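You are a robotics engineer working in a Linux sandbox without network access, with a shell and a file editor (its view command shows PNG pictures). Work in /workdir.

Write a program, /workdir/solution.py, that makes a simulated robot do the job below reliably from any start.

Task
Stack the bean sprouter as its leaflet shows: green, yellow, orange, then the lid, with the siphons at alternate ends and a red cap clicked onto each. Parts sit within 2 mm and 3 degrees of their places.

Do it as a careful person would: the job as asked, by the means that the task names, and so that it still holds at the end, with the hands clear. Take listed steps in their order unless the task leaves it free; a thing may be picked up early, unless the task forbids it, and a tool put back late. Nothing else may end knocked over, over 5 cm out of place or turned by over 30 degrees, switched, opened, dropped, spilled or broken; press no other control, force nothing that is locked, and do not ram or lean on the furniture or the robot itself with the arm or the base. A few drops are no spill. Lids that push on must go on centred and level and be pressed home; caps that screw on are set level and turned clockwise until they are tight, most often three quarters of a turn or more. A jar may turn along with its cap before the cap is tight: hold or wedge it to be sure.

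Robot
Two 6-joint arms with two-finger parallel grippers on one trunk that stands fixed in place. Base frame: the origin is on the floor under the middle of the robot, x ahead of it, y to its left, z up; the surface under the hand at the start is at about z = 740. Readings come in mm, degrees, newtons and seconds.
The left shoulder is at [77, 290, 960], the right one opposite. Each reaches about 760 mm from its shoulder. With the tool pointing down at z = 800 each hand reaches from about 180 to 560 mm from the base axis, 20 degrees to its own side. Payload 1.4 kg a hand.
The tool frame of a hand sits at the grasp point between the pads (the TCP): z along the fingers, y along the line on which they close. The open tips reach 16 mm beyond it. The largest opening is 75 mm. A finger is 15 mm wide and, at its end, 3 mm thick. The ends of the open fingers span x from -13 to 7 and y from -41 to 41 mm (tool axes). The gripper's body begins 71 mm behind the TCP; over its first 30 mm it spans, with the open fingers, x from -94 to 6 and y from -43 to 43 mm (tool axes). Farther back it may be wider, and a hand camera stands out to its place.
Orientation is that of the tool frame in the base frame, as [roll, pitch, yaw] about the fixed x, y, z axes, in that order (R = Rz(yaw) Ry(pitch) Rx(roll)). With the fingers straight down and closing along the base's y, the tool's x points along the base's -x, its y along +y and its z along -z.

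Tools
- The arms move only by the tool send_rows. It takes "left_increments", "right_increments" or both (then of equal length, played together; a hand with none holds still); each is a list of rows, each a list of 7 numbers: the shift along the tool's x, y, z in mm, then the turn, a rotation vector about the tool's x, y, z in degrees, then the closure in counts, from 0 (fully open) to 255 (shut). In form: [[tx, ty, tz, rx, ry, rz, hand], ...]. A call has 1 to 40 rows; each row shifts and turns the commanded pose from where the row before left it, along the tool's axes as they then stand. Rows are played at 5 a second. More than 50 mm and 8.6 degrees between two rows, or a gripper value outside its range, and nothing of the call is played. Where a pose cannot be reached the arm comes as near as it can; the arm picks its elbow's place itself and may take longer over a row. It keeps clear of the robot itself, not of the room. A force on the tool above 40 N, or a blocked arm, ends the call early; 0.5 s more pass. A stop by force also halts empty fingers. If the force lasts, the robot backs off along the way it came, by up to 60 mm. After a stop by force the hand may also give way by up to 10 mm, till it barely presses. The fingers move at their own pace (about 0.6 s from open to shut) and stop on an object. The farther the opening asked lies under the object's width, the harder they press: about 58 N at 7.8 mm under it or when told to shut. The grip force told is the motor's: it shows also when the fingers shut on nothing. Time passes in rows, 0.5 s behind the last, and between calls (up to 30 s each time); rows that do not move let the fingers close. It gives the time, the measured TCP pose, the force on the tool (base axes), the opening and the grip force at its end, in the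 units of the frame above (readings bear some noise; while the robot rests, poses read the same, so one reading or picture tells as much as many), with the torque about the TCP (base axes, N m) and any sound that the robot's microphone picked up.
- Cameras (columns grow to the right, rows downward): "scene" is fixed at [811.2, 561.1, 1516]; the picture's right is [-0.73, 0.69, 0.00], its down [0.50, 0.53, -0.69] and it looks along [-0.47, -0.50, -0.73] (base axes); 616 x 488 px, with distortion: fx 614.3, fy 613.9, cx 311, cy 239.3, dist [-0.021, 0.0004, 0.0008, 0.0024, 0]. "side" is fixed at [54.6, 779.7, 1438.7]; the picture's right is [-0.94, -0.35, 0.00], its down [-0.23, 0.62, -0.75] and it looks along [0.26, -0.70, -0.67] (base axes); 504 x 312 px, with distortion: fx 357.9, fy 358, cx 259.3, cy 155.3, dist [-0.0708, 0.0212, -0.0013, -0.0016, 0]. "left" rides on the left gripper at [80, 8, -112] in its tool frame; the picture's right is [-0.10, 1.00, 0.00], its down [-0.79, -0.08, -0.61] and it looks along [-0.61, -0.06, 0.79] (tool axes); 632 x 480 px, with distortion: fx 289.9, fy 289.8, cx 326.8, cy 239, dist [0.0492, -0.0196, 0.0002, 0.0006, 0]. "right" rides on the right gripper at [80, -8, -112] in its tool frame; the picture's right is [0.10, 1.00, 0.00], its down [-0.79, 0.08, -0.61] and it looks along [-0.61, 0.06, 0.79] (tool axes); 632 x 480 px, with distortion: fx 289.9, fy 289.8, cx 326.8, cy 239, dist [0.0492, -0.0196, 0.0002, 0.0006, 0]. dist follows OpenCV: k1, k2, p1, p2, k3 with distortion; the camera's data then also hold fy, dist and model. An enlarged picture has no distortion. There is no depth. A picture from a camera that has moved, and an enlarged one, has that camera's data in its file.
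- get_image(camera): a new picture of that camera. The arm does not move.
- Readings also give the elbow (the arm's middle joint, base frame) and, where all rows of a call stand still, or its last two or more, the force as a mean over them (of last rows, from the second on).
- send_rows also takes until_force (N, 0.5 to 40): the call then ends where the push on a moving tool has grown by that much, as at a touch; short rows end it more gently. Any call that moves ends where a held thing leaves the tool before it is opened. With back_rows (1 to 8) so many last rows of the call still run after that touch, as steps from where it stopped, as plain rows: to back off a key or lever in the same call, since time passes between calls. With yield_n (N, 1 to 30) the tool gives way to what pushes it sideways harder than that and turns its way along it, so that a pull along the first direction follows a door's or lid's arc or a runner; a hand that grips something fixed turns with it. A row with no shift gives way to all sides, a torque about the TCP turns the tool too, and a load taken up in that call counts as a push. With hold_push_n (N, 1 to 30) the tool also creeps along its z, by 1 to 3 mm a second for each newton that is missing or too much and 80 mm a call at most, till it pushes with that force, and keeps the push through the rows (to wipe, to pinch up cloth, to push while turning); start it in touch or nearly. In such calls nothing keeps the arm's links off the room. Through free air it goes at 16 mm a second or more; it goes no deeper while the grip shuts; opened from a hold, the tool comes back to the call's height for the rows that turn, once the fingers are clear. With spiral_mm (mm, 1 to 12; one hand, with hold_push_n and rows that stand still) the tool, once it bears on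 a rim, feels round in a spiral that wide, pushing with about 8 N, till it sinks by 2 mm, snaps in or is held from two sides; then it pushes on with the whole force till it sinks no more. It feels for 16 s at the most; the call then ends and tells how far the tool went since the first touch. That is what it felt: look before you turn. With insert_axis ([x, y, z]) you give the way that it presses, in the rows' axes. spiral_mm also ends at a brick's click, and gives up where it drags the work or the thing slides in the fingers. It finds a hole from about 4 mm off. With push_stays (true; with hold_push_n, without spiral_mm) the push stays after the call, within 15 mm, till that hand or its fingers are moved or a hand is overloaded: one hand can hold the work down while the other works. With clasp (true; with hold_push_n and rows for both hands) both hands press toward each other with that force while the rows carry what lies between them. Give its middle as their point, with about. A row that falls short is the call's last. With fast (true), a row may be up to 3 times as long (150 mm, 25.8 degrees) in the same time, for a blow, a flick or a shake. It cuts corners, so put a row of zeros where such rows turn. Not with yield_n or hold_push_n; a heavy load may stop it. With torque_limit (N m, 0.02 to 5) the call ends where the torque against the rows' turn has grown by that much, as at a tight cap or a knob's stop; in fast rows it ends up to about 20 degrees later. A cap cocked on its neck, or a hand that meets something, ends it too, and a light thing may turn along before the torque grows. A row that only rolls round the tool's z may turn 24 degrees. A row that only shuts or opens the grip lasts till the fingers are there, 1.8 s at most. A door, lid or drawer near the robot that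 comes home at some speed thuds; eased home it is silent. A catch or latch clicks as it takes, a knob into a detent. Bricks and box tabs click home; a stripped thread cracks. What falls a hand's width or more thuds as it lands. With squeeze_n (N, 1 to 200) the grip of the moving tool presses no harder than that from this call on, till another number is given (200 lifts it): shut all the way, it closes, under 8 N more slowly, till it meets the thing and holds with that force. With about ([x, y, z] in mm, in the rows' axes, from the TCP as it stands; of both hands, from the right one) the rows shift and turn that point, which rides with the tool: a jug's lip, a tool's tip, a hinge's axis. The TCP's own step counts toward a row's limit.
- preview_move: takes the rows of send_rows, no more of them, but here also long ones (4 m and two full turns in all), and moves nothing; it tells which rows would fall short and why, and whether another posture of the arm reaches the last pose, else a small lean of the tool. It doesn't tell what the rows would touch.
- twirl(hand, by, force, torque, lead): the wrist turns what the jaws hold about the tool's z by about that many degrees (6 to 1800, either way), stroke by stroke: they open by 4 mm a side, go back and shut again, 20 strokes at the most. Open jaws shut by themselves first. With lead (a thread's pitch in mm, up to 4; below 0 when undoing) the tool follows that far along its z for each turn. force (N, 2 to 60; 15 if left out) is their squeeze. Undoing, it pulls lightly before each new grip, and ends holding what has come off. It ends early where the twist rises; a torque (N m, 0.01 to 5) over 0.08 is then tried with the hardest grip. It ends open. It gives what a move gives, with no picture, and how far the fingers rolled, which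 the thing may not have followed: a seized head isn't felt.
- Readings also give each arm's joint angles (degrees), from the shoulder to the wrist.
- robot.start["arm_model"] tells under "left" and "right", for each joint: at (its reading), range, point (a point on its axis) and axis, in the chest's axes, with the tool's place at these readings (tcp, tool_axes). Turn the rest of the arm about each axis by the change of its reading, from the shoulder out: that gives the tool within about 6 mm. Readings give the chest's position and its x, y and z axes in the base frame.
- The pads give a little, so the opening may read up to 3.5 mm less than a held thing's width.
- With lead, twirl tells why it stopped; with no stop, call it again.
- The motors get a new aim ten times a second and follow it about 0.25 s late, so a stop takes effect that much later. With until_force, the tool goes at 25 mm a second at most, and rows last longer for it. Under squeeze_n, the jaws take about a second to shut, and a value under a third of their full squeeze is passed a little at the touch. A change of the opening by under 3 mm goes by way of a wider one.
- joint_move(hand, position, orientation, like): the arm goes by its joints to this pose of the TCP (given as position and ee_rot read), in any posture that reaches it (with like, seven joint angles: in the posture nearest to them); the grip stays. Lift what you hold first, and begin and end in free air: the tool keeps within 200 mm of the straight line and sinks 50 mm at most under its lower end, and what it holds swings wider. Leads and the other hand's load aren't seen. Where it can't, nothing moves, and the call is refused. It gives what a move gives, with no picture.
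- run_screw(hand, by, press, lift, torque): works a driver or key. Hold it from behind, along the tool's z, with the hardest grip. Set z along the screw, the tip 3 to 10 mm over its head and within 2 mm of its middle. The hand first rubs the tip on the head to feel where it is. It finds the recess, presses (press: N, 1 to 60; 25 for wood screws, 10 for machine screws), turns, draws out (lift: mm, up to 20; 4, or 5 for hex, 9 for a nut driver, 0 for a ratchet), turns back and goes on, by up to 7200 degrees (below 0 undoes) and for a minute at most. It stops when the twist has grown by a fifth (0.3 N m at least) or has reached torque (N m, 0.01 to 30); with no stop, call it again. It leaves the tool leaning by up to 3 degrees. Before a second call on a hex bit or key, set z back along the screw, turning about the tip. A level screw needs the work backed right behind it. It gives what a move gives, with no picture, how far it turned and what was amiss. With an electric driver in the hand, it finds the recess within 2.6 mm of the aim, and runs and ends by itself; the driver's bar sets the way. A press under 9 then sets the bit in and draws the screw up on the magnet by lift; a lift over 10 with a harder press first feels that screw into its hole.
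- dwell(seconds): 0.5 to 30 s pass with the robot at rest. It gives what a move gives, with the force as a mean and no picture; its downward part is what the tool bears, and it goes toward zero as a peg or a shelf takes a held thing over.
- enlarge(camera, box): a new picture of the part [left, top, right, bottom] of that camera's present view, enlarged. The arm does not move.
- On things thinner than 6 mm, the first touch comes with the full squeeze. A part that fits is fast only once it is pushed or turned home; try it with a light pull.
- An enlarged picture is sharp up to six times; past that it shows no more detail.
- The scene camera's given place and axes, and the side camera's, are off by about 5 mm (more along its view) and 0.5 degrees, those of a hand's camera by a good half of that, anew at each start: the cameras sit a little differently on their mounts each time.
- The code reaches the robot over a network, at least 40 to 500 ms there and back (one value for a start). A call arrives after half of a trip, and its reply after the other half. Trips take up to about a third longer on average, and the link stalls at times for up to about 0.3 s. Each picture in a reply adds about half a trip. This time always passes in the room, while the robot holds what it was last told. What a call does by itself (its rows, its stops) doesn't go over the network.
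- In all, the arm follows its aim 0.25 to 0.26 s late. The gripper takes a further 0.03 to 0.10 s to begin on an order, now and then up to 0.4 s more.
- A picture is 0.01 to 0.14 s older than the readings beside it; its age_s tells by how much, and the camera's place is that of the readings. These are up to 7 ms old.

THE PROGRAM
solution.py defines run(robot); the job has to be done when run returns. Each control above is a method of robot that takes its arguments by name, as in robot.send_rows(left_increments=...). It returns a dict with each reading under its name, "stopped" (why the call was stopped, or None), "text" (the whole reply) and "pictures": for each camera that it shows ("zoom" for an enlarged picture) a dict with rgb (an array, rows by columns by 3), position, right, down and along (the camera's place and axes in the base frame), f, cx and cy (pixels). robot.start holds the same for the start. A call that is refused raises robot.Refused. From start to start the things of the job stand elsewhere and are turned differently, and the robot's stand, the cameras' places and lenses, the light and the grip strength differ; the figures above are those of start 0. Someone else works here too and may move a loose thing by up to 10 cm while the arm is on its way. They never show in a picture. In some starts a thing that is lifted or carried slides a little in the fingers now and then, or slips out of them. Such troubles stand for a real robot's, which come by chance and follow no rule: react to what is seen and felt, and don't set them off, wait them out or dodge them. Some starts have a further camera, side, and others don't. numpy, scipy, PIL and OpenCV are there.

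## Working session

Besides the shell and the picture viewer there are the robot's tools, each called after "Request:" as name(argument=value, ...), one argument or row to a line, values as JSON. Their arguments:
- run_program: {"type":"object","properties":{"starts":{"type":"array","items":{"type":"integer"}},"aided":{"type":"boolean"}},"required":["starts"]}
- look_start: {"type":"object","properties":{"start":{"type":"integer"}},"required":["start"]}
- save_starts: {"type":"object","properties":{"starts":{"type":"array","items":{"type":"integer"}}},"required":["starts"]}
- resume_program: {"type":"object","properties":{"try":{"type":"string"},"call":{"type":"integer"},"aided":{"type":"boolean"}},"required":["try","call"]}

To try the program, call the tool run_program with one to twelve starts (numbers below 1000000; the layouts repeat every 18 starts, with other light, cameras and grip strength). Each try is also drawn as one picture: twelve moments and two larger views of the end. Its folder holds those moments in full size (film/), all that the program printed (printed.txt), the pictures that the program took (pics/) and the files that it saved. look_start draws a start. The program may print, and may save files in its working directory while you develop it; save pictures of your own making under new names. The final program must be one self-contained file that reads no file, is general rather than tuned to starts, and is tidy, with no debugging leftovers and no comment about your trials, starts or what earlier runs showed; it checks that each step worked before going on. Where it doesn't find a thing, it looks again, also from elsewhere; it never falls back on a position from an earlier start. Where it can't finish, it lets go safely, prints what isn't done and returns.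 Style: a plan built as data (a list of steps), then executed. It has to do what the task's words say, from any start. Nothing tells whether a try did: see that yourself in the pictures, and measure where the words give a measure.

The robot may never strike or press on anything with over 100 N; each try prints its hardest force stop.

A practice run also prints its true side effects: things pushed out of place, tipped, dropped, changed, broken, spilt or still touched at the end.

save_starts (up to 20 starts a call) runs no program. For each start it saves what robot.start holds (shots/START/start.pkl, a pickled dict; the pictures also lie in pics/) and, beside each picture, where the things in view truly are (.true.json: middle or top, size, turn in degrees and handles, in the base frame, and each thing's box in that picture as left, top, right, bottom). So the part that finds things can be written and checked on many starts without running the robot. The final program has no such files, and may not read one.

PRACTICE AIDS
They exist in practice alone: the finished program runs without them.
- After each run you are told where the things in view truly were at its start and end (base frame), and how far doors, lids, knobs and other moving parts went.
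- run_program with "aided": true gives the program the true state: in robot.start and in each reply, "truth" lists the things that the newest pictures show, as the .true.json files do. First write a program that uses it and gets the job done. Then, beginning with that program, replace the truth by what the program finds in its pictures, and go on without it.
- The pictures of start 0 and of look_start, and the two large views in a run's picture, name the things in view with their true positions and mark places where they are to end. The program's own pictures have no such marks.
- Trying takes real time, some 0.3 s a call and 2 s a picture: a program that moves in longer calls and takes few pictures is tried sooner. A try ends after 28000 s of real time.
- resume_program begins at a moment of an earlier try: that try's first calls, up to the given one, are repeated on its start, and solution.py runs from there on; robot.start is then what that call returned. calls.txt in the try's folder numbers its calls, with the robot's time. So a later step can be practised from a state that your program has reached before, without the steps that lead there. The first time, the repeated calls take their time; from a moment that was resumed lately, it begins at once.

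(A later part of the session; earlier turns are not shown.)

```bash
cd /workdir/dev && cat src/00_head.py src/10_geometry.py src/70_planner.py
```

```text
"""Stacks the bean sprouter: three trays with their siphon caps, then the lid.

Lengths are in mm and angles in degrees; poses are 4 x 4 matrices.  A part's
frame lies in the middle of its underside, with x toward the siphon.

The arms' readings are too coarse for the job, so every part is lined up by
sight: its edges are fitted in the pictures, and a filter turns the fits into
the poses of the parts and the errors of the joints and the cameras.
"""
import contextlib
import copy
import itertools
import math
from collections import namedtuple

import cv2
import numpy as np
from numpy.linalg import norm
from scipy import ndimage
from scipy.spatial.distance import cdist
from scipy.spatial.transform import Rotation

HANDS = ("left", "right")
TRAYS = ("green", "yellow", "orange")
CAPS = ("cap 1", "cap 2", "cap 3")
PARTS = TRAYS + ("dish", "lid") + CAPS

# The table, the parts and the leaflet.
TABLE = 740.0
HALF = np.array([75.0, 55.0])
WALL = 3.0
ROUNDING = 0.25
LID_GLOW = (0.45, 0.72)
FOOT = 8.0
FOOT_INSET = 5.2
DISH_FOOT = 2.5
TOP = {"green": 44.0, "yellow": 44.0, "orange": 44.0, "dish": 46.0, "lid": 11.0, "cap": 21.0}
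FLOOR = {"green": 11.0, "yellow": 11.0, "orange": 11.0, "dish": 8.0, "lid": 11.0}
HANDLE = np.array([25.0, 7.5, 32.0])
SIPHON = np.array([42.0, 0.0, 26.0])
SIPHON_PROFILE = ((3.95, 11.0), (3.95, 25.2), (3.2, 26.0))
CAP_RADIUS = 8.0
CAP_PROFILE = ((8.0, 0.0), (8.0, 18.5), (6.0, 21.0))
CAP_SEAT = 12.0
ENTRY = {"cap": SIPHON[2] - CAP_SEAT, **{kind: FOOT for kind in TRAYS + ("lid",)}}
LEAFLET_WIDTH = 420.0

# The hands.
FINGER_OUTLINE = ((-38.7, 0, -30), (-7.9, 0, 16), (5.8, 0, 16), (5.8, 2.8, 16), (5.8, 7.5, -10.6), (5.8, 21.5, -44))
WRIST_MOTOR = 80.0
OPEN = 75.0

# The way of working.
WIDE = 22.0  # spare opening of the fingers to take a part
LOOSE = 12.0  # spare opening to let it go
HOVER = 36.0  # height from which a part or its seat is approached
CELL = 4.0  # grid of the pictures laid on the table
PROBES = 14  # tries at a seat with one grasp
ATTEMPTS = 14  # grasps for one step

Step = namedtuple("Step", "part base")
PLAN = [
    Step("green", "dish"),
    Step("cap", "green"),
    Step("yellow", "green"),
    Step("cap", "yellow"),
    Step("orange", "yellow"),
    Step("cap", "orange"),
    Step("lid", "orange"),
]


class Trouble(Exception):
    """Something went otherwise than planned."""


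class Blocked(Trouble):
    """A hand has no way to where it should go."""


def kind_of(name):
    return name.split()[0]


def other(hand):
    return HANDS[hand == "left"]


# ---------------------------------------------------------------- geometry

def pose(R=np.eye(3), p=(0, 0, 0)):
    T = np.eye(4)
    T[:3, :3], T[:3, 3] = R, p
    return T


def shift(x=0.0, y=0.0, z=0.0):
    return pose(p=(x, y, z))


def rotation(vector):
    return cv2.Rodrigues(np.radians(np.asarray(vector, float)))[0]


def rotvec(T):
    return Rotation.from_matrix(T[:3, :3]).as_rotvec(degrees=True)


def turn(x=0.0, y=0.0, z=0.0):
    return pose(rotation((x, y, z)))


def inv(T):
    return pose(T[:3, :3].T, -T[:3, :3].T @ T[:3, 3])


def apply(T, points):
    return np.asarray(points, float) @ T[:3, :3].T + T[:3, 3]


def from_vector(v):
    return pose(rotation(v[3:]), v[:3])


def to_vector(T):
    return np.concatenate([T[:3, 3], rotvec(T)])


def level(x, y, z, yaw):
    return pose(rotation((0, 0, yaw)), (x, y, z))


def yaw_of(T):
    return math.degrees(math.atan2(T[1, 0], T[0, 0]))


def tilt_of(T):
    return math.degrees(math.acos(np.clip(T[2, 2], -1, 1)))


def wrap(angle, period=360.0):
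    return (angle + period / 2) % period - period / 2


def unit(v):
    return v / (norm(v, axis=-1, keepdims=True) + 1e-12)


def adjoint(T):
    """Carries a small motion (mm, degrees) from the frame T to its parent."""
    A = np.zeros((6, 6))
    A[:3, :3] = A[3:, 3:] = T[:3, :3]
    A[:3, 3:] = np.radians(np.cross(T[:3, 3], T[:3, :3].T).T)
    return A


def spread(*sigmas):
    return np.diag(np.square(np.array(sigmas, float)))


def between(A, B, s):
    return pose(A[:3, :3] @ rotation(s * rotvec(inv(A) @ B)), (1 - s) * A[:3, 3] + s * B[:3, 3])


def hand_pose(position, yaw=0.0, lean=0.0):
    """Fingers down; the camera faces along yaw and the tips lean that way."""
    return level(*position, yaw) @ turn(y=180 - lean)


def raised(tool, height):
    """A tool pose drawn upward within the plane of its pads."""
    return shift(*height * unit((0, 0, 1) - tool[2, 1] * tool[:3, 1])) @ tool


def ramp(value, low, high):
    return np.clip((value - low) / (high - low), 0, 1)


def straight(A, B, step):
    """Poses after A up to B, at most step mm and a few degrees apart."""
    count = math.ceil(max(norm(B[:3, 3] - A[:3, 3]) / step, norm(rotvec(inv(A) @ B)) / 5) - 1e-3)
    return [between(A, B, (i + 1) / count) for i in range(count)]


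# ----------------------------------------------------------------- planning

Grasps = namedtuple("Grasps", "poses widths dislikes")
Move = namedtuple("Move", "cost name hand grasp width base seat spare", defaults=[WIDE])


def grasps(kind):
    """Tool poses in a part's frame, the part's width between the fingers, and how much each is disliked."""
    if kind == "cap":
        holds = [((0, 0, 15), yaw, 2 * CAP_RADIUS, 0.0) for yaw in range(0, 360, 15)]
    elif kind == "lid":
        holds = [((0, 0, 24), way + 90 * ends, 2 * HANDLE[1 - ends], ends) for way in (0, 180) for ends in (0, 1)]
    else:
        x, y = HALF - WALL / 2
        holds = [hold for side, way, offset in itertools.product((-1, 1), (0, 180), (0, -22, 22))
                 for hold in (((offset, side * y, 29), way, WALL, abs(offset) / 25),
                              ((side * x, offset, 29), way + 90, WALL, 0.5 + 0.1 * side + abs(offset) / 25))]
    leans = range(-40, 51, 10) if kind == "cap" else range(-30, 41, 10)
    options = [(hand_pose(point, yaw, lean) @ shift(1.5, 0, -8), width, dislike + (lean / 22) ** 2)
               for point, yaw, width, dislike in holds for lean in leans]
    return Grasps(*map(np.array, zip(*options)))


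class Planner:
    """Chooses the hand and the grasp, and a place to set a part down where one grasp won't do."""

    def __init__(self, world):
        self.world = world
        self.grasps = {step.part: grasps(step.part) for step in PLAN}
        self.failed = {hand: [] for hand in HANDS}
        self.ground = None

    def costs(self, poses, blocks, opening):
        """For each hand and tool pose, how tight it is there and above it for the joints and the fingers."""
        both = np.stack([poses, shift(z=HOVER) @ poses])
        near = [(B, half) for B, half in blocks if norm(B[:3, 3] - poses[:, :3, 3], axis=1).min() < norm(half) + 200]
        near += [(shift(z=TABLE - 106), np.array([2e3, 2e3, 100]))]
        costs = np.full((2, len(poses)), np.inf)
        for cost, hand in zip(costs, HANDS):
            margin = self.world.margin(hand, both).min(0)
            able = margin > 3
            if able.any():
                gaps = np.broadcast_to(opening, able.shape)[able]
                room = np.minimum(*(clearance(self.world.arms[hand].balls(T[able], gaps), near) for T in both))
                tight = 3 * ramp(margin[able], 25, 3) ** 3 + 3 * ramp(room, 14, 2) ** 2
                reach = norm(poses[able, :2, 3] - self.world.arms[hand].base[:2], axis=1)
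                cost[able] = np.where(room > 2, tight + reach / 1000, np.inf)
            for T in self.failed[hand]:
                alike = norm((poses - T)[:, :3, :3], axis=(1, 2)) < 0.5
                cost += (0.6 + 0.6 * alike) * (norm((poses - T)[:, :3, 3], axis=1) < 25)
        return costs

    def grasp_costs(self, kind, T, blocks, spare):
        return self.costs(T @ self.grasps[kind].poses, blocks, self.grasps[kind].widths + spare)

    def catching(self, name, poses, widths, spare):
        """Forbids the grasps in which the closing fingers would catch a wall or a siphon along with the part."""
        siphons = [(self.world.frame(tray) @ shift(*SIPHON * (1, 1, 0.5)), np.array([3.5, 3.5, SIPHON[2] / 2]))
                   for tray in self.world.in_view() if tray in TRAYS and tray != name]
        balls = np.stack([place_balls(poses, hand_balls(widths + gap)) for gap in (2, spare / 2, spare)])
        room = clearance(balls, self.world.blocks([name]) + siphons).min(0)
        return np.where(room > 0, ramp(room, 4, 0), np.inf)

    def best(self, name, picking, placing, base, seat):
        poses, widths, dislikes = self.grasps[kind_of(name)]
        total = picking + placing + dislikes
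        hand, grasp = np.unravel_index(np.argmin(total), total.shape)
        return Move(total[hand, grasp], name, HANDS[hand], poses[grasp], widths[grasp], base, seat)

    def direct(self, names, base, below, options):
        """The best move of one of the parts to one of the seats on a base at below, and what placing costs."""
        kind = kind_of(names[0])
        blocks = self.world.blocks(names)
        placings = [self.grasp_costs(kind, below @ seat, blocks, LOOSE) for seat in options]
        moves = [self.best(name, picking, placing, base, seat)
                 for name, picking in zip(names, map(self.picking, names)) for seat, placing in zip(options, placings)]
        return min(moves, key=lambda move: move.cost), np.min(placings, 0)

    def picking(self, name):
        """What each grasp costs where the part is now; the hand's camera should see the part on the way in."""
        kind, T, blocks = kind_of(name), self.world.frame(name), self.world.blocks([name])
        poses, widths = T @ self.grasps[kind].poses, self.grasps[kind].widths
        cameras = (poses @ self.world.belief.mean["left camera"])[:, :3, 3]
        seen = in_sight(T[:3, 3] + (0, 0, 8), cameras, blocks, np.zeros((0, 4)))
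        return self.grasp_costs(kind, T, blocks, WIDE) + self.catching(name, poses, widths, WIDE) + 4 * ~seen

    def first_seat(self):
        """Which way round the first tray goes, so that all three are easiest to place."""
        def effort(seat):
            below, total = self.world.frame("dish"), 0.0
            for name, base in zip(TRAYS, ("dish",) + TRAYS):
                seat = seat if base == "dish" else seats(name, base)[0]
                total += min(self.direct([name], base, below, [seat])[0].cost, 9)
                below = below @ seat
            return total
        return min(seats(TRAYS[0], "dish"), key=effort)

    def note_ground(self):
        """Where the parts stand, and between them, there is free table."""
        points = np.vstack([apply(self.world.frame(name), corners(kind_of(name))) for name in self.world.in_view()])
        self.ground = cv2.convexHull(points[:, :2].astype(np.float32))

    def free_places(self, name):
        """Level poses on the table where a part has room, the nearest first."""
        kind, T = kind_of(name), self.world.frame(name)
        steps, yaws = range(-450, 451, 25), (0,) if kind == "cap" else range(0, 360, 30)
        places = np.array([level(T[0, 3] + x, T[1, 3] + y, TABLE, yaw_of(T) + yaw)
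                           for x, y in sorted(itertools.product(steps, steps), key=norm)
                           if cv2.pointPolygonTest(self.ground, (T[0, 3] + x, T[1, 3] + y), True) > 45 for yaw in yaws])
        blocks = self.world.blocks([name], solid=True) + [(shift(60, 0, TABLE), np.array([100, 500, 100]))]
        return places[clearance(place_balls(places, part_balls(kind)), blocks) > 10]

    def turn_cap(self, name):
        """A move that stands a fallen cap on the table, or else lays it so that the next one can."""
        T, blocks = self.world.frame(name), self.world.blocks([name])
        middle, axis = apply(T, (0, 0, 11)), T[:3, 2]
        places = self.free_places(name)[:, :3, 3] + (0, 0, 11)
        places = np.vstack([places[:10], places[10::1 + len(places) // 50]])
        yaws = np.arange(0, 360, 30)

        def holds(points, yaws, lean):
            return np.array([hand_pose(point, yaw, lean) @ shift(1, 0, -12) for point in points for yaw in yaws])

        turns, carries = [(40, -36), (-36, 40), (33, -35), (-28, 40)], [(lean, lean) for lean in (0, 20, -20, 33, 50)]
        puts = {lean: holds(places, yaws, lean) for lean in set(itertools.chain(*turns, *carries))}
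        putting = {lean: self.costs(poses, blocks, 2 * CAP_RADIUS + WIDE) + norm(poses[:, :3, 3] - middle, axis=1) / 150
                   for lean, poses in puts.items()}
        raising = np.min([np.roll(putting[lean].min(0).reshape(len(places), -1), 6 * (lean > 0), 1)
                          for lean, _ in turns], 0)
        moves = []
        for (lean, final), spare in itertools.product(turns + carries, (WIDE, LOOSE)):
            picks = holds([middle], math.degrees(math.atan2(axis[1], axis[0])) + yaws, lean)
            askew = np.minimum(np.abs(picks[:, :3, 1] @ axis), 1)
            widths = TOP["cap"] * askew + 2 * CAP_RADIUS * np.sqrt(1 - askew ** 2)
            picking = self.costs(picks, blocks, widths + spare) + widths - 2 * CAP_RADIUS + (WIDE - spare) / 4
            picking += self.catching(name, picks, widths, spare)
            for pick, width, first in zip(picks, widths, picking.T):
                ends = puts[final] @ inv(pick) @ T
                x, y, z = ends[:, :3, 2].T
                headings = np.round(np.degrees(np.arctan2(y, x)) / 30).astype(int)
                later = raising[np.arange(len(ends)) // len(yaws), headings]
                total = first[:, None] + putting[final]
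                total += np.select([z > 0.9, np.abs(z) < 0.4], [20 * (1 - z), 12 + later], 30 + later)
                hand, put = np.unravel_index(np.argmin(total), total.shape)
                moves.append(Move(total[hand, put], name, HANDS[hand], inv(T) @ pick, width, None, ends[put], spare))
        return min(moves, key=lambda move: move.cost)

    def plan(self, names, base, options):
        """The next move, if any, toward having one of the parts on its base; one near the stack goes first."""
        names = sorted(names, key=lambda name: self.world.beside(base, name))
        standing = [name for name in names if name not in CAPS or tilt_of(self.world.frame(name)) < 45]
        urgent = [name for name in names if self.world.beside(base, name) < 90]
        for group in filter(None, [*zip(urgent), standing, *zip(names)]):
            move = self.carry(group, base, options) if group[0] in standing else self.turn_cap(group[0])
            if math.isfinite(move.cost):
                return move
        return None

    def carry(self, names, base, options):
        move, placing = self.direct(names, base, self.world.frame(base), options)
        if move.cost < 7:
            return move
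        for name in names:
            kind, blocks, picking = kind_of(name), self.world.blocks([name]), self.picking(name)
            places = self.free_places(name)
            for T in list(places[:12]) + list(places[12::1 + 6 * (len(places) // 900)]):
                there = self.grasp_costs(kind, T, blocks, WIDE)
                first, second = self.best(name, picking, there, None, T), self.best(name, there, placing, base, None)
                cost = 3 + 0.7 * (first.cost + second.cost)
                if cost < move.cost:
                    move = first._replace(cost=cost)
        return move
```

```bash
cd /workdir/dev && cat src/80_job.py
```

```text
# ------------------------------------------------------------------ the job

class Job:
    """Carries out steps: finds, picks, places and checks, and begins again where something goes wrong."""

    def __init__(self, robot):
        self.world = World(robot.start)
        self.eyes = Eyes(robot, self.world)
        self.mover = Mover(robot, self.world)
        self.planner = Planner(self.world)
        self.troubles = (Trouble, robot.Refused, np.linalg.LinAlgError)
        self.plumb = {"dish": pose()}
        self.picked_at = None
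        self.fruitless = 0

    def search(self, found, near):
        """Looks from where the hands are, and then from elsewhere, until found() holds."""
        grid = [np.array([x, y, TABLE]) for x in (270, 430, 590) for y in (-300, -120, 60, 240, 420)]
        for point in [None] + sorted([near] + grid, key=lambda point: norm(point - near)):
            hands = HANDS
            if point is not None:
                hands = (min(HANDS, key=lambda hand: norm(point - self.world.arms[hand].base)),)
                try:
                    self.mover.watch(hands[0], point)
                except Trouble:
                    continue
            for camera in self.eyes.fixed + hands:
                self.eyes.scan(camera)
            for camera, name in itertools.product(hands + self.eyes.fixed, self.world.carried.difference(CAPS)):
                if name not in self.world.known:
                    self.eyes.find_fallen(camera, name, TABLE + 18)
            log("missing", set(PARTS) - self.world.known)  # DEV
            if found():
                return

    def require(self, names):
        """Searches for those of the parts that are missing; at least one has to be known."""
        world = self.world
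        missing = [name for name in names if name not in world.known]
        if missing:
            self.search(lambda: world.known.issuperset(names), world.frame(missing[0])[:3, 3])
        if world.known.isdisjoint(names):
            self.fruitless += 1
            raise Trouble(f"can't find {names[0]}")

    def survey(self):
        world = self.world
        for hand in HANDS:
            self.eyes.find_fingers(hand)
        for trusted in (PARTS, TRAYS):
            if world.known != set(PARTS):
                world.known &= set(trusted)
                self.search(lambda: world.known == set(PARTS) and world.leaflet is not None, np.array([450, 60, TABLE]))
        if world.known != set(PARTS):
            raise Trouble("can't find " + ", ".join(sorted(set(PARTS) - world.known)))
        self.planner.note_ground()
        self.eyes.surveyed = True

    def refresh(self):
        """Checks that the parts are where they were, and looks round for those that aren't."""
        world = self.world
        scans = [self.eyes.scan(camera) for camera in HANDS + ("scene",)]
        doubted = [name for name in world.in_view() if {scan[name] for scan in scans} - {None} == {False}]
        world.known -= {name for name in doubted if not self.eyes.look(self.eyes.lenses, [name])[name]}
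        if world.known != set(PARTS):
            self.search(lambda: True, np.zeros(3))

    def expect(self, cameras, names, hidden=()):
        """Looks at parts; what isn't seen has to be searched for, but a cap between the fingers is felt."""
        first = self.eyes.look(cameras, names)
        lost = [name for name in names if not (first[name] or name in CAPS and name in self.world.parent)]
        second = self.eyes.look([camera for camera in self.eyes.lenses if camera not in cameras], lost)
        if lost:
            self.eyes.scan(cameras[0])
        for name in lost:
            if not second[name] and (name not in hidden or False in (first[name], second[name])):
                self.world.known -= {name} - set(self.world.parent)
                raise Trouble(f"{name} not seen where expected")

    def goal(self, move):
        if move.base is None:
            return move.seat
        return (self.world.frame(move.base) if move.name in CAPS else self.footing(move.base)) @ move.seat

    def footing(self, base):
        """What the next tier is lined up with: it makes up for most of what the stack has strayed from the dish."""
        plumb = self.plumb[base]
        return self.world.frame(base) @ between(pose(), plumb, 0.7 / max(norm(plumb[:2, 3]), 1) ** 0.5)

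    def make_room(self, hand, stops, point, elsewhere=False):
        """The idle hand goes where it sees a point and is out of the way of a hand that visits the stops."""
        arm, hovers = self.world.arms[hand], [shift(z=60) @ T for T in stops]
        way = [T for A, B in zip([self.world.frame(hand)] + hovers, hovers) for T in arm.arc(A, B)]
        self.mover.watch(other(hand), point, way + stops, elsewhere)

    def pick(self, move):
        world, mover, name, hand = self.world, self.mover, move.name, move.hand
        arm, planned = world.arms[hand], world.frame(name)
        arm.opening, arm.width = move.width + move.spare, move.width
        mover.travel(hand, raised(planned @ move.grasp, HOVER))
        for height in (HOVER - 10, 0):
            self.expect([hand], [name], hidden=[name])
            if norm(to_vector(inv(planned) @ world.frame(name))) > 14:
                raise Trouble(f"{name} has moved")
            target = raised(world.frame(name) @ move.grasp, height)
            mover.line(hand, target, 5)
            if world.frame(hand)[2, 3] - target[2, 3] > 10:
                raise Trouble(f"the fingers met something on their way to {name}")
            mover.settle(hand, target, 1.5)
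        self.expect([hand], [name], hidden=[name])
        miss = to_vector(inv(world.frame(hand)) @ world.frame(name) @ move.grasp)
        log("grasp miss", miss)  # DEV
        if norm(miss) > 7:
            raise Trouble(f"{name} has moved")
        mover.settle(hand, world.frame(name) @ move.grasp, 1.8)
        mover.grip(hand, 0)
        world.loosen(name, 1.5, 0.4, 1, 1.5)
        if not 0.4 < arm.gap / arm.width < 1.6:
            raise Trouble(f"the fingers have not closed on {name}")
        self.eyes.look([hand], [name])
        world.attach(name, hand)
        self.picked_at = world.frame(hand)

    def lift(self, hand):
        """Raises a load, first drawing it out from under what overhangs it."""
        world, name, start = self.world, self.world.load(hand), self.world.frame(hand)

        def way(offset):
            low, out = shift(z=7) @ start, shift(*offset, 7) @ start
            top = shift(*offset, HOVER + 15) @ start
            return straight(start, low, 4) + [low] + straight(low, out, 8) + [out] + straight(out, top, 10)

        def merit(offset):
            room = clearance(self.mover.swept(hand, way(offset)), world.blocks([name])).min()
            return min(room, 7) - norm(offset) / 15

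        offsets = itertools.product((0, 15, 30, 45, -15), (0, -15, 15))
        self.mover.follow(hand, way(max(offsets, key=merit)))
        world.loosen(name, 0.4, 0.4 if name in CAPS else 2, 1.5, 0.5)
        self.expect([hand], [name])

    def put_down(self, hand, tool):
        """Sets the load on the table, or gently on what it was taken from, with the tool about at the given pose."""
        world, name = self.world, self.world.load(hand)
        bottom = lowest(kind_of(name), tool @ world.belief.mean[name])
        floor = TABLE if bottom < TABLE + 7 else bottom + 4
        self.make_room(hand, [tool], tool[:3, 3])
        self.mover.travel(hand, shift(z=HOVER) @ tool)
        self.eyes.scan(hand)
        self.mover.settle(hand, shift(z=HOVER - 10) @ tool, 1.5)
        for _ in range(2):
            if self.mover.touch(hand, max(lowest(kind_of(name), world.frame(name)) - floor, 0) + 1.5, 18):
                break
        self.release(hand)
        world.known.discard(name)

    def miss(self, move):
        """The held part's pose in its goal's frame; a cap's turn doesn't count."""
        T = inv(self.goal(move)) @ self.world.frame(move.name)
        return T @ turn(z=-yaw_of(T)) if move.name in CAPS else T

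    def aim(self, move, offset):
        """The tool pose that has the held part so far from its goal."""
        goal = self.goal(move)
        return goal @ shift(*offset) @ inv(goal @ self.miss(move)) @ self.world.frame(move.hand)

    def place(self, move):
        """Lines the held part up over its base by sight and lowers it, again if it doesn't go home."""
        world, name, hand = self.world, move.name, move.hand
        self.expect([other(hand)], [move.base])
        tool = self.goal(move) @ (move.grasp if name in CAPS else inv(world.belief.mean[name]))
        fumble(self, move)  # DEV
        self.mover.travel(hand, shift(z=HOVER + 8 * (name in CAPS)) @ tool)
        middle = (self.goal(move) + world.frame(move.base))[:3, 3] / 2 + (0, 0, 25)
        self.make_room(hand, [tool], middle)
        self.expect(self.eyes.all_cameras(hand), [move.base, name])
        fumble2(self, move)  # DEV
        drift = np.zeros(2)
        for count in range(PROBES):
            radius = np.clip(0.25 * (count - 2), 0, 1.6) * (name in CAPS)
            aside = radius * np.array([math.cos(2.4 * count), math.sin(2.4 * count)]) - drift
            aside = sabotage(move, count, aside)  # DEV
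            self.mover.rise(hand)
            if name not in CAPS and count % 3 == 2:
                # Close parallel edges can be taken for each other from one side, and told apart from another.
                with contextlib.suppress(Blocked):
                    self.make_room(hand, [tool], middle, elsewhere=True)
            start = self.line_up(move, aside)
            if norm(start - aside) > 1.5 or not self.enter(move):
                continue
            end = self.miss(move)[:2, 3]
            if self.click(move) if name in CAPS else self.centred(name, move.base, 1.0, 0.55 + 0.15 * count):
                return self.release(hand)
            drift = np.clip(0.5 * (drift + end - start), -0.6, 0.6)
            if name not in CAPS:
                self.unseat(move)
        raise Trouble(f"{name} doesn't go into its place")

    def unseat(self, move):
        """Takes a tier up through the middle of its base, so as not to drag it; a rising arm strays outward."""
        now, middle = self.world.frame(move.name)[:2, 3], self.world.frame(move.base)[:2, 3]
        self.mover.rise(move.hand, FOOT + 2, middle - now + 0.7 * unit(self.world.arms[move.hand].base[:2] - now))

    def line_up(self, move, aside):
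        """Holds the part just above where it enters its base; returns how far beside its goal it is."""
        for count in range(5):
            self.mover.approach(move.hand, self.aim(move, (*aside, ENTRY[kind_of(move.name)] + 3.5)), 0.6)
            self.world.loosen(move.name, 0.15, 0.15, 0.3, 0.1)
            self.expect(self.eyes.all_cameras(move.hand), [move.base, move.name], hidden=[move.base])
            miss = to_vector(self.miss(move))
            log("miss", miss, _truths(self, move))  # DEV
            if norm(miss[:2] - aside) < 0.7 + 0.1 * count and abs(miss[5]) < 0.7:
                break
        return miss[:2]

    def enter(self, move):
        """Lowers the part by a short stroke that stops just short of its seat; tells whether it went in."""
        world, name, hand = self.world, move.name, move.hand
        entry, unstrained = ENTRY[kind_of(name)], copy.deepcopy(world.belief)

        def loosen():
            world.loosen(name, 0.5, 0.7, 1, 0.5)
            world.loosen(move.base, 0.4, 0, 0, 0.3)

        for _ in range(2):
            self.mover.lower(hand, self.miss(move)[2, 3] - (entry - 6.2))
            if name not in CAPS or self.miss(move)[2, 3] > entry - 4.5:
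                loosen()
                self.eyes.look(self.eyes.all_cameras(hand), [move.base, name])
            miss = self.miss(move)
            log("enter", to_vector(miss), _truths(self, move))  # DEV
            if entry - miss[2, 3] > (3 if name in CAPS else 4.3):
                return True
            if entry - miss[2, 3] < 1 or norm(miss[:2, 3]) > 2.2:
                break
        # What gave way under the touch springs back.
        world.belief = unstrained
        loosen()
        return False

    def click(self, move):
        """Presses a cap that is on its siphon, harder if it doesn't click; tells whether it can be let go."""
        world = self.world
        for beyond in (4, 2, 2):
            self.mover.lower(move.hand, max(self.miss(move)[2, 3], 0) + beyond)
            if not world.clicked:
                world.loosen(move.name, 0.7, 1, 1.5, 0.7)
                self.eyes.look(self.eyes.all_cameras(move.hand), [move.base, move.name])
                log("unclicked", to_vector(self.miss(move)))  # DEV
            if world.clicked or self.miss(move)[2, 3] > 10:
                return world.clicked
        return True

    def release(self, hand):
        world, name = self.world, self.world.load(hand)
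        world.attach(name, None)
        world.loosen(name, 1.5, 1.5, 1.5, 1.5)
        self.mover.grip(hand, world.arms[hand].width + LOOSE)
        self.mover.rise(hand, HOVER + 8)

    def offset(self, name, base):
        """How far a part is from its place on a base: across, up, and in degrees."""
        miss = to_vector(self.world.seating(name, base)[1])
        return np.array([norm(miss[:2]), abs(miss[2]), 0 if name in CAPS else norm(miss[3:])])

    def sits(self, name, base):
        """Whether a part is on its base: a cap by its click, or else as the pictures show it."""
        world = self.world
        if name in CAPS and world.clicked:
            return True
        if name not in world.known or self.offset(name, base).max() > 8:
            return False
        world.loosen(base, 0.5, 0, 0, 0.3)
        seen = self.eyes.look(HANDS + self.eyes.fixed, [name, base])[name]
        log_sits(self, name, base)  # DEV
        return seen and (self.offset(name, base) < ((1.5, 1, 2) if name in CAPS else (4, 2.5, 2))).all()

    def centred(self, name, base, allowed, tolerance):
        """Whether a tier is in line with the one below and with the dish, or else within a tolerance of its footing."""
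        below = self.world.frame(base)
        *strays, miss = (norm((inv(T) @ self.world.frame(name))[:2, 3])
                         for T in (below, below @ self.plumb[base], self.footing(base)))
        return max(strays) < allowed or miss < tolerance

    def measure_stack(self, name, base):
        """Looks at the whole stack, to learn where the dish is under each tier."""
        world = self.world
        world.rest(name, base, 0.1)
        world.loosen(name, 0.5, 0, 0, 0.3)
        tiers = world.restack(name)
        self.eyes.look(self.eyes.fixed + HANDS, tiers)
        log_sits(self, name, base)  # DEV
        log_stack(self, name, base)  # DEV
        for tier in tiers:
            dish = inv(world.frame(tier)) @ world.frame("dish")
            self.plumb[tier] = level(*dish[:2, 3], 0, wrap(yaw_of(dish), 180))

    def recover(self):
        """Draws the hands back from what they are close to, and sets down what they hold."""
        world = self.world
        for hand in HANDS:
            name = world.load(hand)
            if name in CAPS and world.clicked:
                self.release(hand)
                continue
            balls = self.mover.swept(hand, [world.frame(hand)])[0]
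            if clearance(balls, world.blocks([name], solid=True)) < 8 or balls[:, 2].min() < TABLE + 40:
                if not name:
                    self.mover.grip(hand, max(world.arms[hand].opening, world.arms[hand].width + LOOSE))
                self.mover.retreat(hand)
            if name:
                self.put_down(hand, self.picked_at)

    def attempt(self, step, names):
        """Brings one of the parts to its place, or to where it can be grasped for that."""
        self.refresh()
        self.require([step.base])
        self.require(names)
        options = [self.planner.first_seat()] if step.base == "dish" else seats(step.part, step.base)
        move = self.planner.plan([name for name in names if name in self.world.known], step.base, options)
        if move is None:
            self.world.known -= set(names)
            raise Trouble(f"no grasp brings {names[0]} nearer to its place")
        tool = self.world.frame(move.name) @ move.grasp
        try:
            self.execute(move)
        except self.troubles as trouble:
            self.planner.failed[move.hand] += [tool] * (3 if isinstance(trouble, Blocked) else 1)
            raise

    def execute(self, move):
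        log_move(self, move)  # DEV
        goal = self.goal(move)
        self.make_room(move.hand, [self.world.frame(move.name) @ move.grasp, goal @ move.grasp], goal[:3, 3])
        self.pick(move)
        if move.base and self.offset(move.name, move.base)[0] < 5:
            if move.name in CAPS:
                self.click(move)
                return self.release(move.hand)
            self.unseat(move)
        self.lift(move.hand)
        if move.base is None:
            self.put_down(move.hand, move.seat @ move.grasp)
        else:
            self.place(move)

    def perform(self, step):
        """Does a step and tells how it came out; after a cap, its tray is checked once more."""
        self.assemble(step)
        if step.part != "cap":
            across, _, angle = self.offset(*step)
            return f"{across:.1f} mm and {angle:.1f} degrees off"
        outcome = "clicked" if self.world.clicked else "seen home"
        self.assemble(Step(step.base, self.world.reopen(step.base)))
        return outcome

    def assemble(self, step):
        """Makes attempts until the part is found in its place."""
        world = self.world
        world.clicked, tolerance = False, 0.8
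        names = [name for name in PARTS if kind_of(name) == step.part and name not in world.base_of]
        for _ in range(ATTEMPTS):
            try:
                self.recover()
                name = min(names, key=lambda name: self.offset(name, step.base).max())
                if self.sits(name, step.base):
                    world.join(name, step.base)
                    if name in CAPS:
                        return
                    self.measure_stack(name, step.base)
                    if force_reseat(world, name):  # DEV
                        world.reopen(name); self.attempt(step, names); continue  # DEV
                    if self.centred(name, step.base, 1.25, tolerance):
                        return
                    world.reopen(name)
                    tolerance += 0.25
                self.attempt(step, names)
            except self.troubles as trouble:
                print(f"{step.part} onto {step.base}: {trouble}")
                if self.fruitless == 2:
                    break
        raise Trouble("too many attempts")

    def withdraw(self):
        """Lets go of what is held and takes both hands clear of everything."""
        for count in range(3):
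            try:
                for hand in filter(self.world.load, HANDS) if count else ():
                    self.abandon(hand)
                self.recover()
                for hand in HANDS[::-1] if count % 2 else HANDS:
                    self.mover.park(hand)
                return
            except self.troubles as trouble:
                print(f"withdrawing: {trouble}")

    def abandon(self, hand):
        """Lowers a load that can't be taken back until it rests on something, and lets go."""
        name = self.world.load(hand)
        self.mover.touch(hand, lowest(kind_of(name), self.world.frame(name)) - TABLE, 8)
        self.release(hand)


def run(robot):
    robot = spy(robot)  # DEV
    job, remaining = Job(robot), list(PLAN)
    DEVS["job"] = job  # DEV
    try:
        job.survey()
        for step in PLAN:
            print(f"{step.part} on {step.base}: {job.perform(step)}")
            remaining.remove(step)
            DEVS["last"] = DEVS["n"]  # DEV
    except job.troubles as trouble:
        print(f"Giving up: {trouble}")
    job.withdraw()
    for step in remaining:
        print(f"Not done: {step.part} onto {step.base}")
    if not remaining:
        print("The sprouter is stacked.")
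```

```bash
cd /workdir/dev && cat src/90_dev.py tc2.py build.py
```

```text
import os as _os, time as _time, pickle as _pickle
np.set_printoptions(precision=1, suppress=True, linewidth=200)
DEVS = {"n": 0, "t": 0.0, "truth": {}, "file": None, "fit": 0, "t0": _time.time()}
_NAMES = {'green seed tray': 'green', 'yellow seed tray': 'yellow', 'orange seed tray': 'orange', 'sprouter drip dish': 'dish', 'sprouter lid': 'lid', 'siphon cap': 'cap'}


def log(*a):
    if DEVS["file"]:
        print(f"[{DEVS['n']} {DEVS['t']:.0f}s {_time.time() - DEVS['t0']:.0f}r]", *a, file=DEVS["file"], flush=True)


def _truth(kind, T):
    ts = [t for t in DEVS["truth"] or [] if _NAMES.get(t['name']) == kind]
    if not ts:
        return ""
    c = apply(T, (0, 0, (32 if kind == 'lid' else TOP[kind]) / 2))
    t = min(ts, key=lambda t: norm(c - t['centre']))
    return f"true {t['centre']} {t['yaw']} tilt {t.get('tilt')} err {c - t['centre']}"


class spy:
    def __init__(self, robot):
        self.r, self.start, self.Refused = robot, robot.start, robot.Refused
        DEVS["file"] = open("log.txt", "w"); _os.makedirs("fits", exist_ok=True)
        import builtins
        globals()["print"] = lambda *a, **k: (builtins.print(*a, **k), None if k else log("PRINT", *a))

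    def __getattr__(self, key):
        def call(**kw):
            DEVS["n"] += 1
            if DEVS["n"] - DEVS.get("last", 0) > 420:
                raise RuntimeError("dev abort")
            if key == "send_rows" and DEVS.get("drop"):
                (k, rows), = kw.items()
                n = max(int(len(rows) * DEVS.pop("drop")), 1)
                self.r.send_rows(**{k: rows[:n]}); self.r.send_rows(**{k: [[0] * 6 + [150]] * 2})
                log("FUMBLE", n, len(rows)); kw = {k: [[0] * 6 + [255]] * 2}; DEVS["last"] = DEVS["n"]
            r = getattr(self.r, key)(**kw)
            DEVS["t"] = r.get("time_s", DEVS["t"]); DEVS["truth"] = r.get("truth") or DEVS["truth"]
            if key == "send_rows":
                h = [h for h in HANDS if h + "_increments" in kw][0]
                log("  rows", h, len(kw[h + "_increments"]), np.array(r[h + "_position"]), "F", np.array(r[h + "_ft_force"]), "gap", r[h + "_finger_gap"], r["stopped"] or "", r.get("heard") or "",
                    *[l[50:140] for l in r["text"].split("\n") if "short" in l])
            if key == "preview_move" and "short" in r["text"]:
                log("  preview", r["text"][25:110].replace("\n", " "))
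            return r
        return call


def log_move(job, m):
    w = job.world
    a, b = w.frame(m.name) @ m.grasp, job.goal(m) @ m.grasp
    log("MOVE", m.name, m.hand, "cost", round(m.cost, 1), "base", m.base, "grasp", m.grasp[:3, 3], "lean", round(180 - tilt_of(m.grasp)),
        "q", w.arms[m.hand].inverse(a).round(), w.arms[m.hand].inverse(b).round(), "to", job.goal(m)[:3, 3], "off", w.offsets(m.hand))


def log_sits(job, name, base):
    w = job.world
    log("sits", name, job.offset(name, base), (w.frame(name) - w.frame(base))[:2, 3], _truth(kind_of(name), w.frame(name)), _truth(base, w.frame(base)))


_fit_pose = fit_pose


def fit_pose(view, kind, guess, doubt, start, reach, *rest):
    f = _fit_pose(view, kind, guess, doubt, start, reach, *rest)
    if DEVS["file"] and f.seen > 0.15:
        DEVS["fit"] += 1
        n = DEVS["fit"]
        log(f"    fit#{n} {view.camera} {kind} sup {f.support:.2f} seen {f.seen:.2f} sur {f.surprise:.1f} sc {view.scale(f.pose[:3, 3]):.1f} d", to_vector(inv(guess) @ f.pose), _truth(kind, f.pose))
        if not hasattr(view, "file"):
            view.file = f"fits/{n}.jpg"
            cv2.imwrite(view.file, view.rgb[..., ::-1].astype(np.uint8), [1, 96, cv2.IMWRITE_JPEG_SAMPLING_FACTOR, cv2.IMWRITE_JPEG_SAMPLING_FACTOR_444])
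        meta = {k: getattr(view, k) for k in ("camera", "size", "focal", "centre", "dist", "pose", "file")}
        _pickle.dump((meta, cv2.imencode(".png", view.hidden)[1], (kind, guess, doubt, start, reach, *rest), tuple(f), DEVS["truth"]), open(f"fits/{n}.pkl", "wb"))
    return f


def _truths(job, m):
    def err(name):
        kind, T = kind_of(name), job.world.frame(name)
        c = apply(T, (0, 0, (32 if kind == 'lid' else TOP[kind]) / 2))
        es = [c - t['centre'] for t in DEVS["truth"] or [] if _NAMES.get(t['name']) == kind]
        return min(es, key=norm) if es else np.full(3, np.nan)
    return f"relerr {err(m.name) - err(m.base)}"


def log_stack(job, name, base):
    w = job.world
    t = {_NAMES.get(t['name']): np.array(t['centre'][:2]) for t in DEVS["truth"] or []}
    out = []
    for n in [n for n in w.base_of if n not in CAPS]:
        b = (w.frame("dish")[:3, :3] @ ((inv(w.frame("dish")) @ w.frame(n))[:3, 3] * (1, 1, 0)))[:2]
        true = t[n] - t["dish"] if n in t and "dish" in t else np.full(2, np.nan)
        out.append(f"{n} {b} t{true} e{b - true}")
    log("stack", *out)


_START = int(_os.getcwd().rpartition("start")[2]) if "_start" in _os.getcwd() else 0
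_RNG = np.random.default_rng(_START)


def sabotage(move, count, aside):
    if 8000 <= _START < 9000 and count < 2 and move.name not in CAPS:
        return unit(_RNG.normal(size=2)) * 4.5
    if 1000 <= _START < 2000 and count == 0:
        return unit(_RNG.normal(size=2)) * (2.6 if move.name in CAPS else 4.5)
    return aside


def fumble(job, move):
    if 4000 <= _START < 5000 and move.name not in DEVS and move.name not in CAPS:
        DEVS[move.name] = 1; w = job.world; now = w.frame(move.name)[:3, 3]
        props = [n for n in w.in_view() if n != move.name and n not in w.base_of]
        props.sort(key=lambda n: norm(w.frame(n)[:3, 3] - now) + 100 * (n in CAPS) + 60 * (n == "lid"))
        for n in props:
            p = w.frame(n)[:3, 3]; d = unit((now - p) * (1, 1, 0) + _RNG.normal(size=3) * (40, 40, 0))
            to = p + d * (_RNG.uniform(20, 45) if n in CAPS else _RNG.uniform(50, 100)) + (0, 0, TOP[kind_of(n)] + 35)
            try:
                job.make_room(move.hand, [shift(*(to - now)) @ w.frame(move.hand)], p)
                job.mover.travel(move.hand, shift(*(to - now)) @ w.frame(move.hand))
            except Trouble:
                continue
            log("FUMBLE on", n); DEVS["drop"] = 1.0
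            job.mover.play(move.hand, [w.arms[move.hand].reading])
    if 2000 <= _START < 4000 and move.name not in DEVS and (move.name in CAPS) == (_START < 3000):
        DEVS[move.name] = 1
        DEVS["drop"] = _RNG.uniform(0.25, 0.8)


def fumble2(job, move):
    key = "f2" + move.name
    if move.name in CAPS or key in DEVS or not (5000 <= _START < 6000 or 6000 <= _START < 7000 and "rs" + move.name in DEVS):
        return
    DEVS[key] = 1; w = job.world; DEVS["last"] = DEVS["n"]
    if _START >= 6000 and (PARTS.index(move.name) + _START) % 2:
        log("FUMBLE trouble"); raise Trouble("made-up trouble")
    job.mover.line(move.hand, shift(*_RNG.normal(size=2) * (8 if _START < 6000 else 1), -10) @ w.frame(move.hand))
    DEVS["drop"] = 1.0
    job.mover.play(move.hand, [w.arms[move.hand].reading])


def force_reseat(world, name):
    if 6000 <= _START < 8000 and "rs" + name not in DEVS and (name == "lid" or name in world.base_of.values()):
        DEVS["rs" + name] = 1; DEVS["last"] = DEVS["n"]
        return True
from pl import *
from multiprocessing import Pool
def case(i):
    r=np.random.default_rng(i); st,w,p=setup(i%18); base='dish'
    for n in TRAYS[:1+i//18%3]:
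        S_=seats(n,base); w.belief.mean[n]=w.frame(base)@S_[r.integers(len(S_))]; w.join(n,base); base=n
    while True:
        c=np.array([42,0])+r.normal(size=2)*(12 if i%2 else 35); L=level(*c,19,r.uniform(0,360))@turn(y=90)@shift(z=-10.5)
        P=apply(L,np.array([(0,y,z) for y in np.linspace(-8,8,9) for z in np.linspace(0,21,11)]))
        if (np.abs(P[:,:2])<HALF-3).all() and norm(P[:,:2]-(42,0),axis=1).min()>4: break
    T=w.belief.mean['cap 1']=w.frame(base)@L
    m=p.turn_cap('cap 1'); old=''
    if len(sys.argv)>2:
        f=p.catching; p.catching=lambda *a:0; o=p.turn_cap('cap 1')
        old='old %.0f %s'%(o.cost,'PINCH' if np.isfinite(o.cost) and np.isinf(f('cap 1',(T@o.grasp)[None],np.array([o.width]),o.spare)[0]) else '')
    return i,c.round(),round(math.degrees(math.atan2(L[1,2],L[0,2]))),(HALF-3-np.abs(P[:,:2]).max(0)).round(),round(float(m.cost),1),round(float(m.width)),old
with Pool(2) as P_: R=P_.map(case,range(int(sys.argv[1])))
for x in R:
    if np.isinf(x[4]) or 'PINCH' in x[6]: print(*x)
print(len(R),'inf',sum(np.isinf(x[4]) for x in R))
import glob,sys
def build(dev=True):
    out=''
    for f in sorted(glob.glob('/workdir/dev/src/*.py')):
        if not dev and 'dev' in f.split('/')[-1]: continue
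        out+=''.join(l for l in open(f) if dev or '# DEV' not in l)
    return out.rstrip()+'\n'
if __name__=='__main__':
    open('/workdir/dev/S.py','w').write(build())
    if len(sys.argv)>1: open('/workdir/solution.py','w').write(build(sys.argv[1]=='dev'))
```

```bash
cd /workdir/dev && cat src/30_arm.py; cat pl.py | head -50
```

```text
# ------------------------------------------------------ arms and their shapes

class Arm:
    """One arm: a turning base, three pitching joints, a wrist swing and the tool's roll."""

    def __init__(self, start, hand):
        model = start["arm_model"][hand]
        chest = pose(np.array(start["chest axes"]).T, start["chest position"])
        self.moving = [i for i, (low, high) in enumerate(model["range"]) if high > low]
        self.at = np.array(model["at"])[self.moving]
        self.limits = np.array(model["range"])[self.moving]
        self.points = apply(chest, np.array(model["point"])[self.moving])
        self.axes = unit(np.array(model["axis"])[self.moving] @ chest[:3, :3].T)
        self.home = chest @ pose(Rotation.from_matrix(np.array(model["tool_axes"]).T).as_matrix(), model["tcp"])
        self.base = self.points[0]
        wrist = self.points[5] + self.axes[5] * ((self.points[4] - self.points[5]) @ self.axes[5])
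        self.wrist = apply(inv(self.home), wrist)
        self.shoulder = np.array([norm(self.points[1, :2] - self.base[:2]), self.points[1, 2]])
        self.links = norm(np.diff(np.vstack([self.points[1:4], wrist]), axis=0), axis=1)
        swing = np.cross(self.home[:3, 2], self.axes[1]) @ self.axes[4]
        self.signs = np.sign([self.axes[0, 2], 1, 1, 1, swing, self.axes[5] @ self.home[:3, 2]])
        self.zero = self.at - self.signs * self.solve(self.home)[0]
        self.hand, self.opening, self.width = hand, OPEN, 0.0
        self.read(start)

    def read(self, reply):
        R = Rotation.from_euler("xyz", reply[self.hand + "_ee_rot"], degrees=True).as_matrix()
        self.reading, self.gap = pose(R, reply[self.hand + "_position"]), reply[self.hand + "_finger_gap"]
        self.push = reply[self.hand + "_ft_force"][2]
        self.joints = self.inverse(self.reading)
        self.residue = inv(self.forward(self.joints)) @ self.reading

    def forward(self, joints):
        T = np.eye(4)
        for axis, point, angle in zip(self.axes, self.points, joints - self.at):
            R = rotation(axis * angle)
            T = T @ pose(R, point - R @ point)
        return T @ self.home

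    def solve(self, T):
        """For one or many poses: the links' angles, and the places of the joints and of the wrist motor's end."""
        up = np.array([0.0, 0.0, 1.0])
        wrist = T[..., :3, :3] @ self.wrist + T[..., :3, 3]
        out = unit((wrist - self.base) * (1, 1, 0))
        across, along = np.cross(up, out), T[..., :3, 2]
        swing = np.sum(along * across, -1)
        last = unit(along - swing[..., None] * across)
        shoulder = self.base * (1, 1, 0) + out * self.shoulder[0] + up * self.shoulder[1]
        knuckle = wrist - self.links[2] * last
        span = knuckle - shoulder
        a, b, c = self.links[0], self.links[1], norm(span, axis=-1)
        bend = np.arccos(np.clip((c * c - a * a - b * b) / (2 * a * b), -1, 1))
        upper = np.arctan2(np.sum(span * out, -1), span[..., 2]) - np.arctan2(b * np.sin(bend), a + b * np.cos(bend))
        pitch = np.arctan2(np.sum(last * out, -1), last[..., 2]) % (2 * np.pi)
        roll = np.arctan2(np.sum(T[..., :3, 0] * across, -1), np.sum(T[..., :3, 1] * across, -1))
        angles = [np.arctan2(out[..., 1], out[..., 0]), upper, bend, pitch - upper - bend, np.arcsin(swing), roll]
        elbow = shoulder + a * (out * np.sin(upper)[..., None] + up * np.cos(upper)[..., None])
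        motor = wrist + WRIST_MOTOR * np.cross(last, across)
        return np.degrees(np.stack(angles, -1)), np.stack([shoulder, elbow, knuckle, wrist, motor], -2)

    def inverse(self, T):
        return self.zero + self.signs * self.solve(T)[0]

    def bent(self, T, offsets):
        """Where the tool at T gets when each joint is turned by its offset."""
        joints = self.inverse(T)
        return self.forward(joints + offsets) @ inv(self.forward(joints)) @ T

    def margin(self, T, offsets):
        """Degrees left to the nearest joint limit, with the elbow kept a little bent."""
        joints = self.inverse(T) - offsets
        return np.minimum(joints - self.limits[:, 0] - (0, 0, 16, 0, 0, 0), self.limits[:, 1] - joints).min(-1)

    def balls(self, poses, gap):
        """Balls (x, y, z, radius) that cover the hand and the arm at each of the poses."""
        poses = np.reshape(poses, (-1, 4, 4))
        shoulder, elbow, knuckle, wrist, motor = self.solve(poses)[1].transpose(1, 0, 2)
        spans = ((shoulder, elbow), (elbow, knuckle), (wrist, motor))
        links = [a + (b - a) * s for a, b in spans for s in (0.4, 0.7, 1)]
        links = np.dstack([np.stack(links, 1), np.tile([45, 45, 55, 45, 50, 55, 38, 38, 38], (len(poses), 1))])
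        return np.hstack([place_balls(poses, hand_balls(gap)), links])

    def arc(self, A, B):
        """Poses from A to B that swing about the base and turn the hand the way its joint allows."""
        ends = []
        for T in (A, B):
            x, y, z = apply(T, self.wrist) - self.base
            bearing = math.degrees(math.atan2(y, x))
            yaw = math.degrees(math.atan2(-T[0, 1], T[1, 1]))
            ends.append((np.array([bearing, math.hypot(x, y), z, bearing + wrap(yaw - bearing)]), turn(z=-yaw) @ T))
        (a, rest_a), (b, rest_b) = ends
        turning = max(abs(b[3] - a[3]), norm(rotvec(inv(rest_a) @ rest_b)))
        poses = []
        for s in np.linspace(0, 1, 2 + int(max(norm(B[:3, 3] - A[:3, 3]) / 25, turning / 6)))[1:]:
            bearing, radius, z, yaw = a + (b - a) * s
            R = (turn(z=yaw) @ between(rest_a, rest_b, s))[:3, :3]
            poses.append(pose(R, self.base + apply(turn(z=bearing), (radius, 0, z)) - R @ self.wrist))
        return poses


def hand_balls(gap):
    """Balls that cover the hand, for one gap of the fingers or for each of many."""
    finger = [(x, y, z, r) for z, xs, y, r in ((13, (3, -5), 2, 3), (4, (2, -5, -12), 3, 4),
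                                               (-8, (1, -11, -22), 4.5, 5.5), (-24, (-2, -17, -32), 8, 9),
                                               (-48, (-8, -32, -58), 13, 17), (-62, (-84,), 12, 17)) for x in xs]
    body = [(x, y, -80, 25) for x in (-10, -44, -78) for y in (-30, 30)]
    body += [(-44, 0, -125, 36), (-44, 0, -175, 58), (10, 0, -120, 14), (48, 0, -120, 14), (88, 0, -122, 26)]
    balls = np.vstack([finger, np.multiply(finger, (1, -1, 1, 1)), body])
    opening = np.outer(np.repeat((0.5, -0.5, 0), (len(finger), len(finger), len(body))), (0, 1, 0, 0))
    return balls + np.multiply.outer(gap, opening)


def part_balls(kind):
    if kind == "cap":
        return np.array([(0, 0, z, CAP_RADIUS + 1) for z in (7, 14)], float)
    grid = itertools.product(np.linspace(-1, 1, 9) * HALF[0], np.linspace(-1, 1, 7) * HALF[1], (0, TOP[kind]), [0])
    return np.array([ball for ball in grid if ball[2] == 0 or (np.abs(ball[:2]) == HALF).any()])


def lowest(kind, T):
    if kind == "cap":
        return min(T[2, 3] + height * T[2, 2] - radius * norm(T[2, :2]) for radius, height in CAP_PROFILE)
    return apply(T, corners(kind))[:, 2].min()


def place_balls(poses, balls):
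    centres = balls[..., :3] @ poses[:, :3, :3].transpose(0, 2, 1) + poses[:, None, :3, 3]
    return np.dstack([centres, np.broadcast_to(balls[..., 3], centres.shape[:2])])


def part_blocks(kind, T, solid=False):
    """A part as blocks, each a pose with half sizes."""
    (x, y), top = HALF, TOP[kind]
    if kind == "cap":
        blocks = [((0, 0, top / 2), (CAP_RADIUS - 1, CAP_RADIUS - 1, top / 2))]
    elif kind == "lid":
        blocks = [((0, 0, top / 2), (x, y, top / 2)), ((0, 0, HANDLE[2] / 2), (*HANDLE[:2], HANDLE[2] / 2))]
    elif solid:
        blocks = [((0, 0, top / 2), (x, y, top / 2))]
    else:
        blocks = [((0, 0, FLOOR[kind] / 2), (x, y, FLOOR[kind] / 2))]
        for side in (-1, 1):
            blocks += [((side * (x - WALL / 2), 0, top / 2), (WALL / 2, y, top / 2)),
                       ((0, side * (y - WALL / 2), top / 2), (x, WALL / 2, top / 2))]
    return [(T @ shift(*centre), np.array(half)) for centre, half in blocks]


def clearance(balls, blocks):
    """The least distance from each set of balls to the blocks."""
    least = np.full(balls.shape[:-2], 1e3)
    for T, half in blocks:
        beyond = np.abs(apply(inv(T), balls[..., :3])) - half
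        distance = norm(np.maximum(beyond, 0), axis=-1) + np.minimum(beyond.max(-1), 0)
        least = np.minimum(least, (distance - balls[..., 3]).min(-1))
    return least


def ball_clearance(balls, others):
    others = others.reshape(-1, 4)
    distance = cdist(balls.reshape(-1, 4)[:, :3], others[:, :3]) - others[:, 3]
    return (distance.min(1).reshape(balls.shape[:-1]) - balls[..., 3]).min(-1)


def in_sight(eye, points, blocks, balls):
    """Which of the points no block or ball hides from the eye."""
    way = unit(points - eye)
    length = norm(points - eye, axis=1) - 3
    nearest = np.clip(way @ (balls[:, :3] - eye).T, 0, length[:, None])
    clear = (norm(eye + nearest[..., None] * way[:, None] - balls[:, :3], axis=2) > balls[:, 3] + 2).all(1)
    for T, half in blocks:
        origin, slope = apply(inv(T), eye), way @ T[:3, :3] + 1e-9
        low, high = (-half - origin) / slope, (half - origin) / slope
        enter, leave = np.minimum(low, high).max(1), np.maximum(low, high).min(1)
        clear &= (enter > leave) | (enter > length) | (leave < 0)
    return clear

# offline planning through the whole job
from util import *
from multiprocessing import Pool
EXTRA={7:(777,44,-89),1:(695,-36,-96),2:(805,164,-78),6:(775,-13,-89),14:(751,188,-83)}
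def setup(s,seed=0):
    st,th=start(s); w=World(st); rng=np.random.default_rng(seed)
    for k,v in th.items():
        if k=='cap':
            for n,T in zip(CAPS,v): w.belief.set(n,T,0.0); w.known.add(n)
        elif k=='leaflet': w.leaflet=level(v[0,3],v[1,3],TABLE,yaw_of(v)+90)@shift(-98,0,0)
        else: w.belief.set(k,v,0.0); w.known.add(k)
    if s in EXTRA: x,y,a=EXTRA[s]; w.leaflet=level(x,y,TABLE,a+90)@shift(-98,0,0)
    if seed:
        for h in HANDS: w.belief.mean[h+' offsets']=rng.normal(size=6)*(1,.7,.7,2.5,1.5,1.5)
    p=Planner(w); p.note_ground(); return st,w,p
def sim(a):
    s,seed=a; st,w,p=setup(s,seed); out=f'{s}/{seed}:'; t0=time.time()
    if w.known!=set(PARTS): return out+' missing'
    for step in PLAN:
        names=[n for n in PARTS if kind_of(n)==step.part and n not in w.base_of]
        for k in range(4):
            try: m=p.plan(names,step.base,[p.first_seat()] if step.base=='dish' else seats(step.part,step.base))
            except Trouble as e: return out+f' FAIL {step.part}'
            out+=f' {m.name[0]}{m.hand[0].upper()}{m.cost:.1f}'+('' if m.base else '>')
            w.belief.mean[m.name]=w.frame(m.base)@m.seat if m.base else m.seat
            if m.base: w.join(m.name,m.base); break
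        else: return out+' LOOP'
    return out+f' {time.time()-t0:.0f}s'
if __name__=='__main__':
    seeds=[int(a) for a in sys.argv[1:]]
    with Pool(2) as P:
        for r in P.imap(sim,[(s,k) for s in range(18) for k in seeds]): print(r)
```

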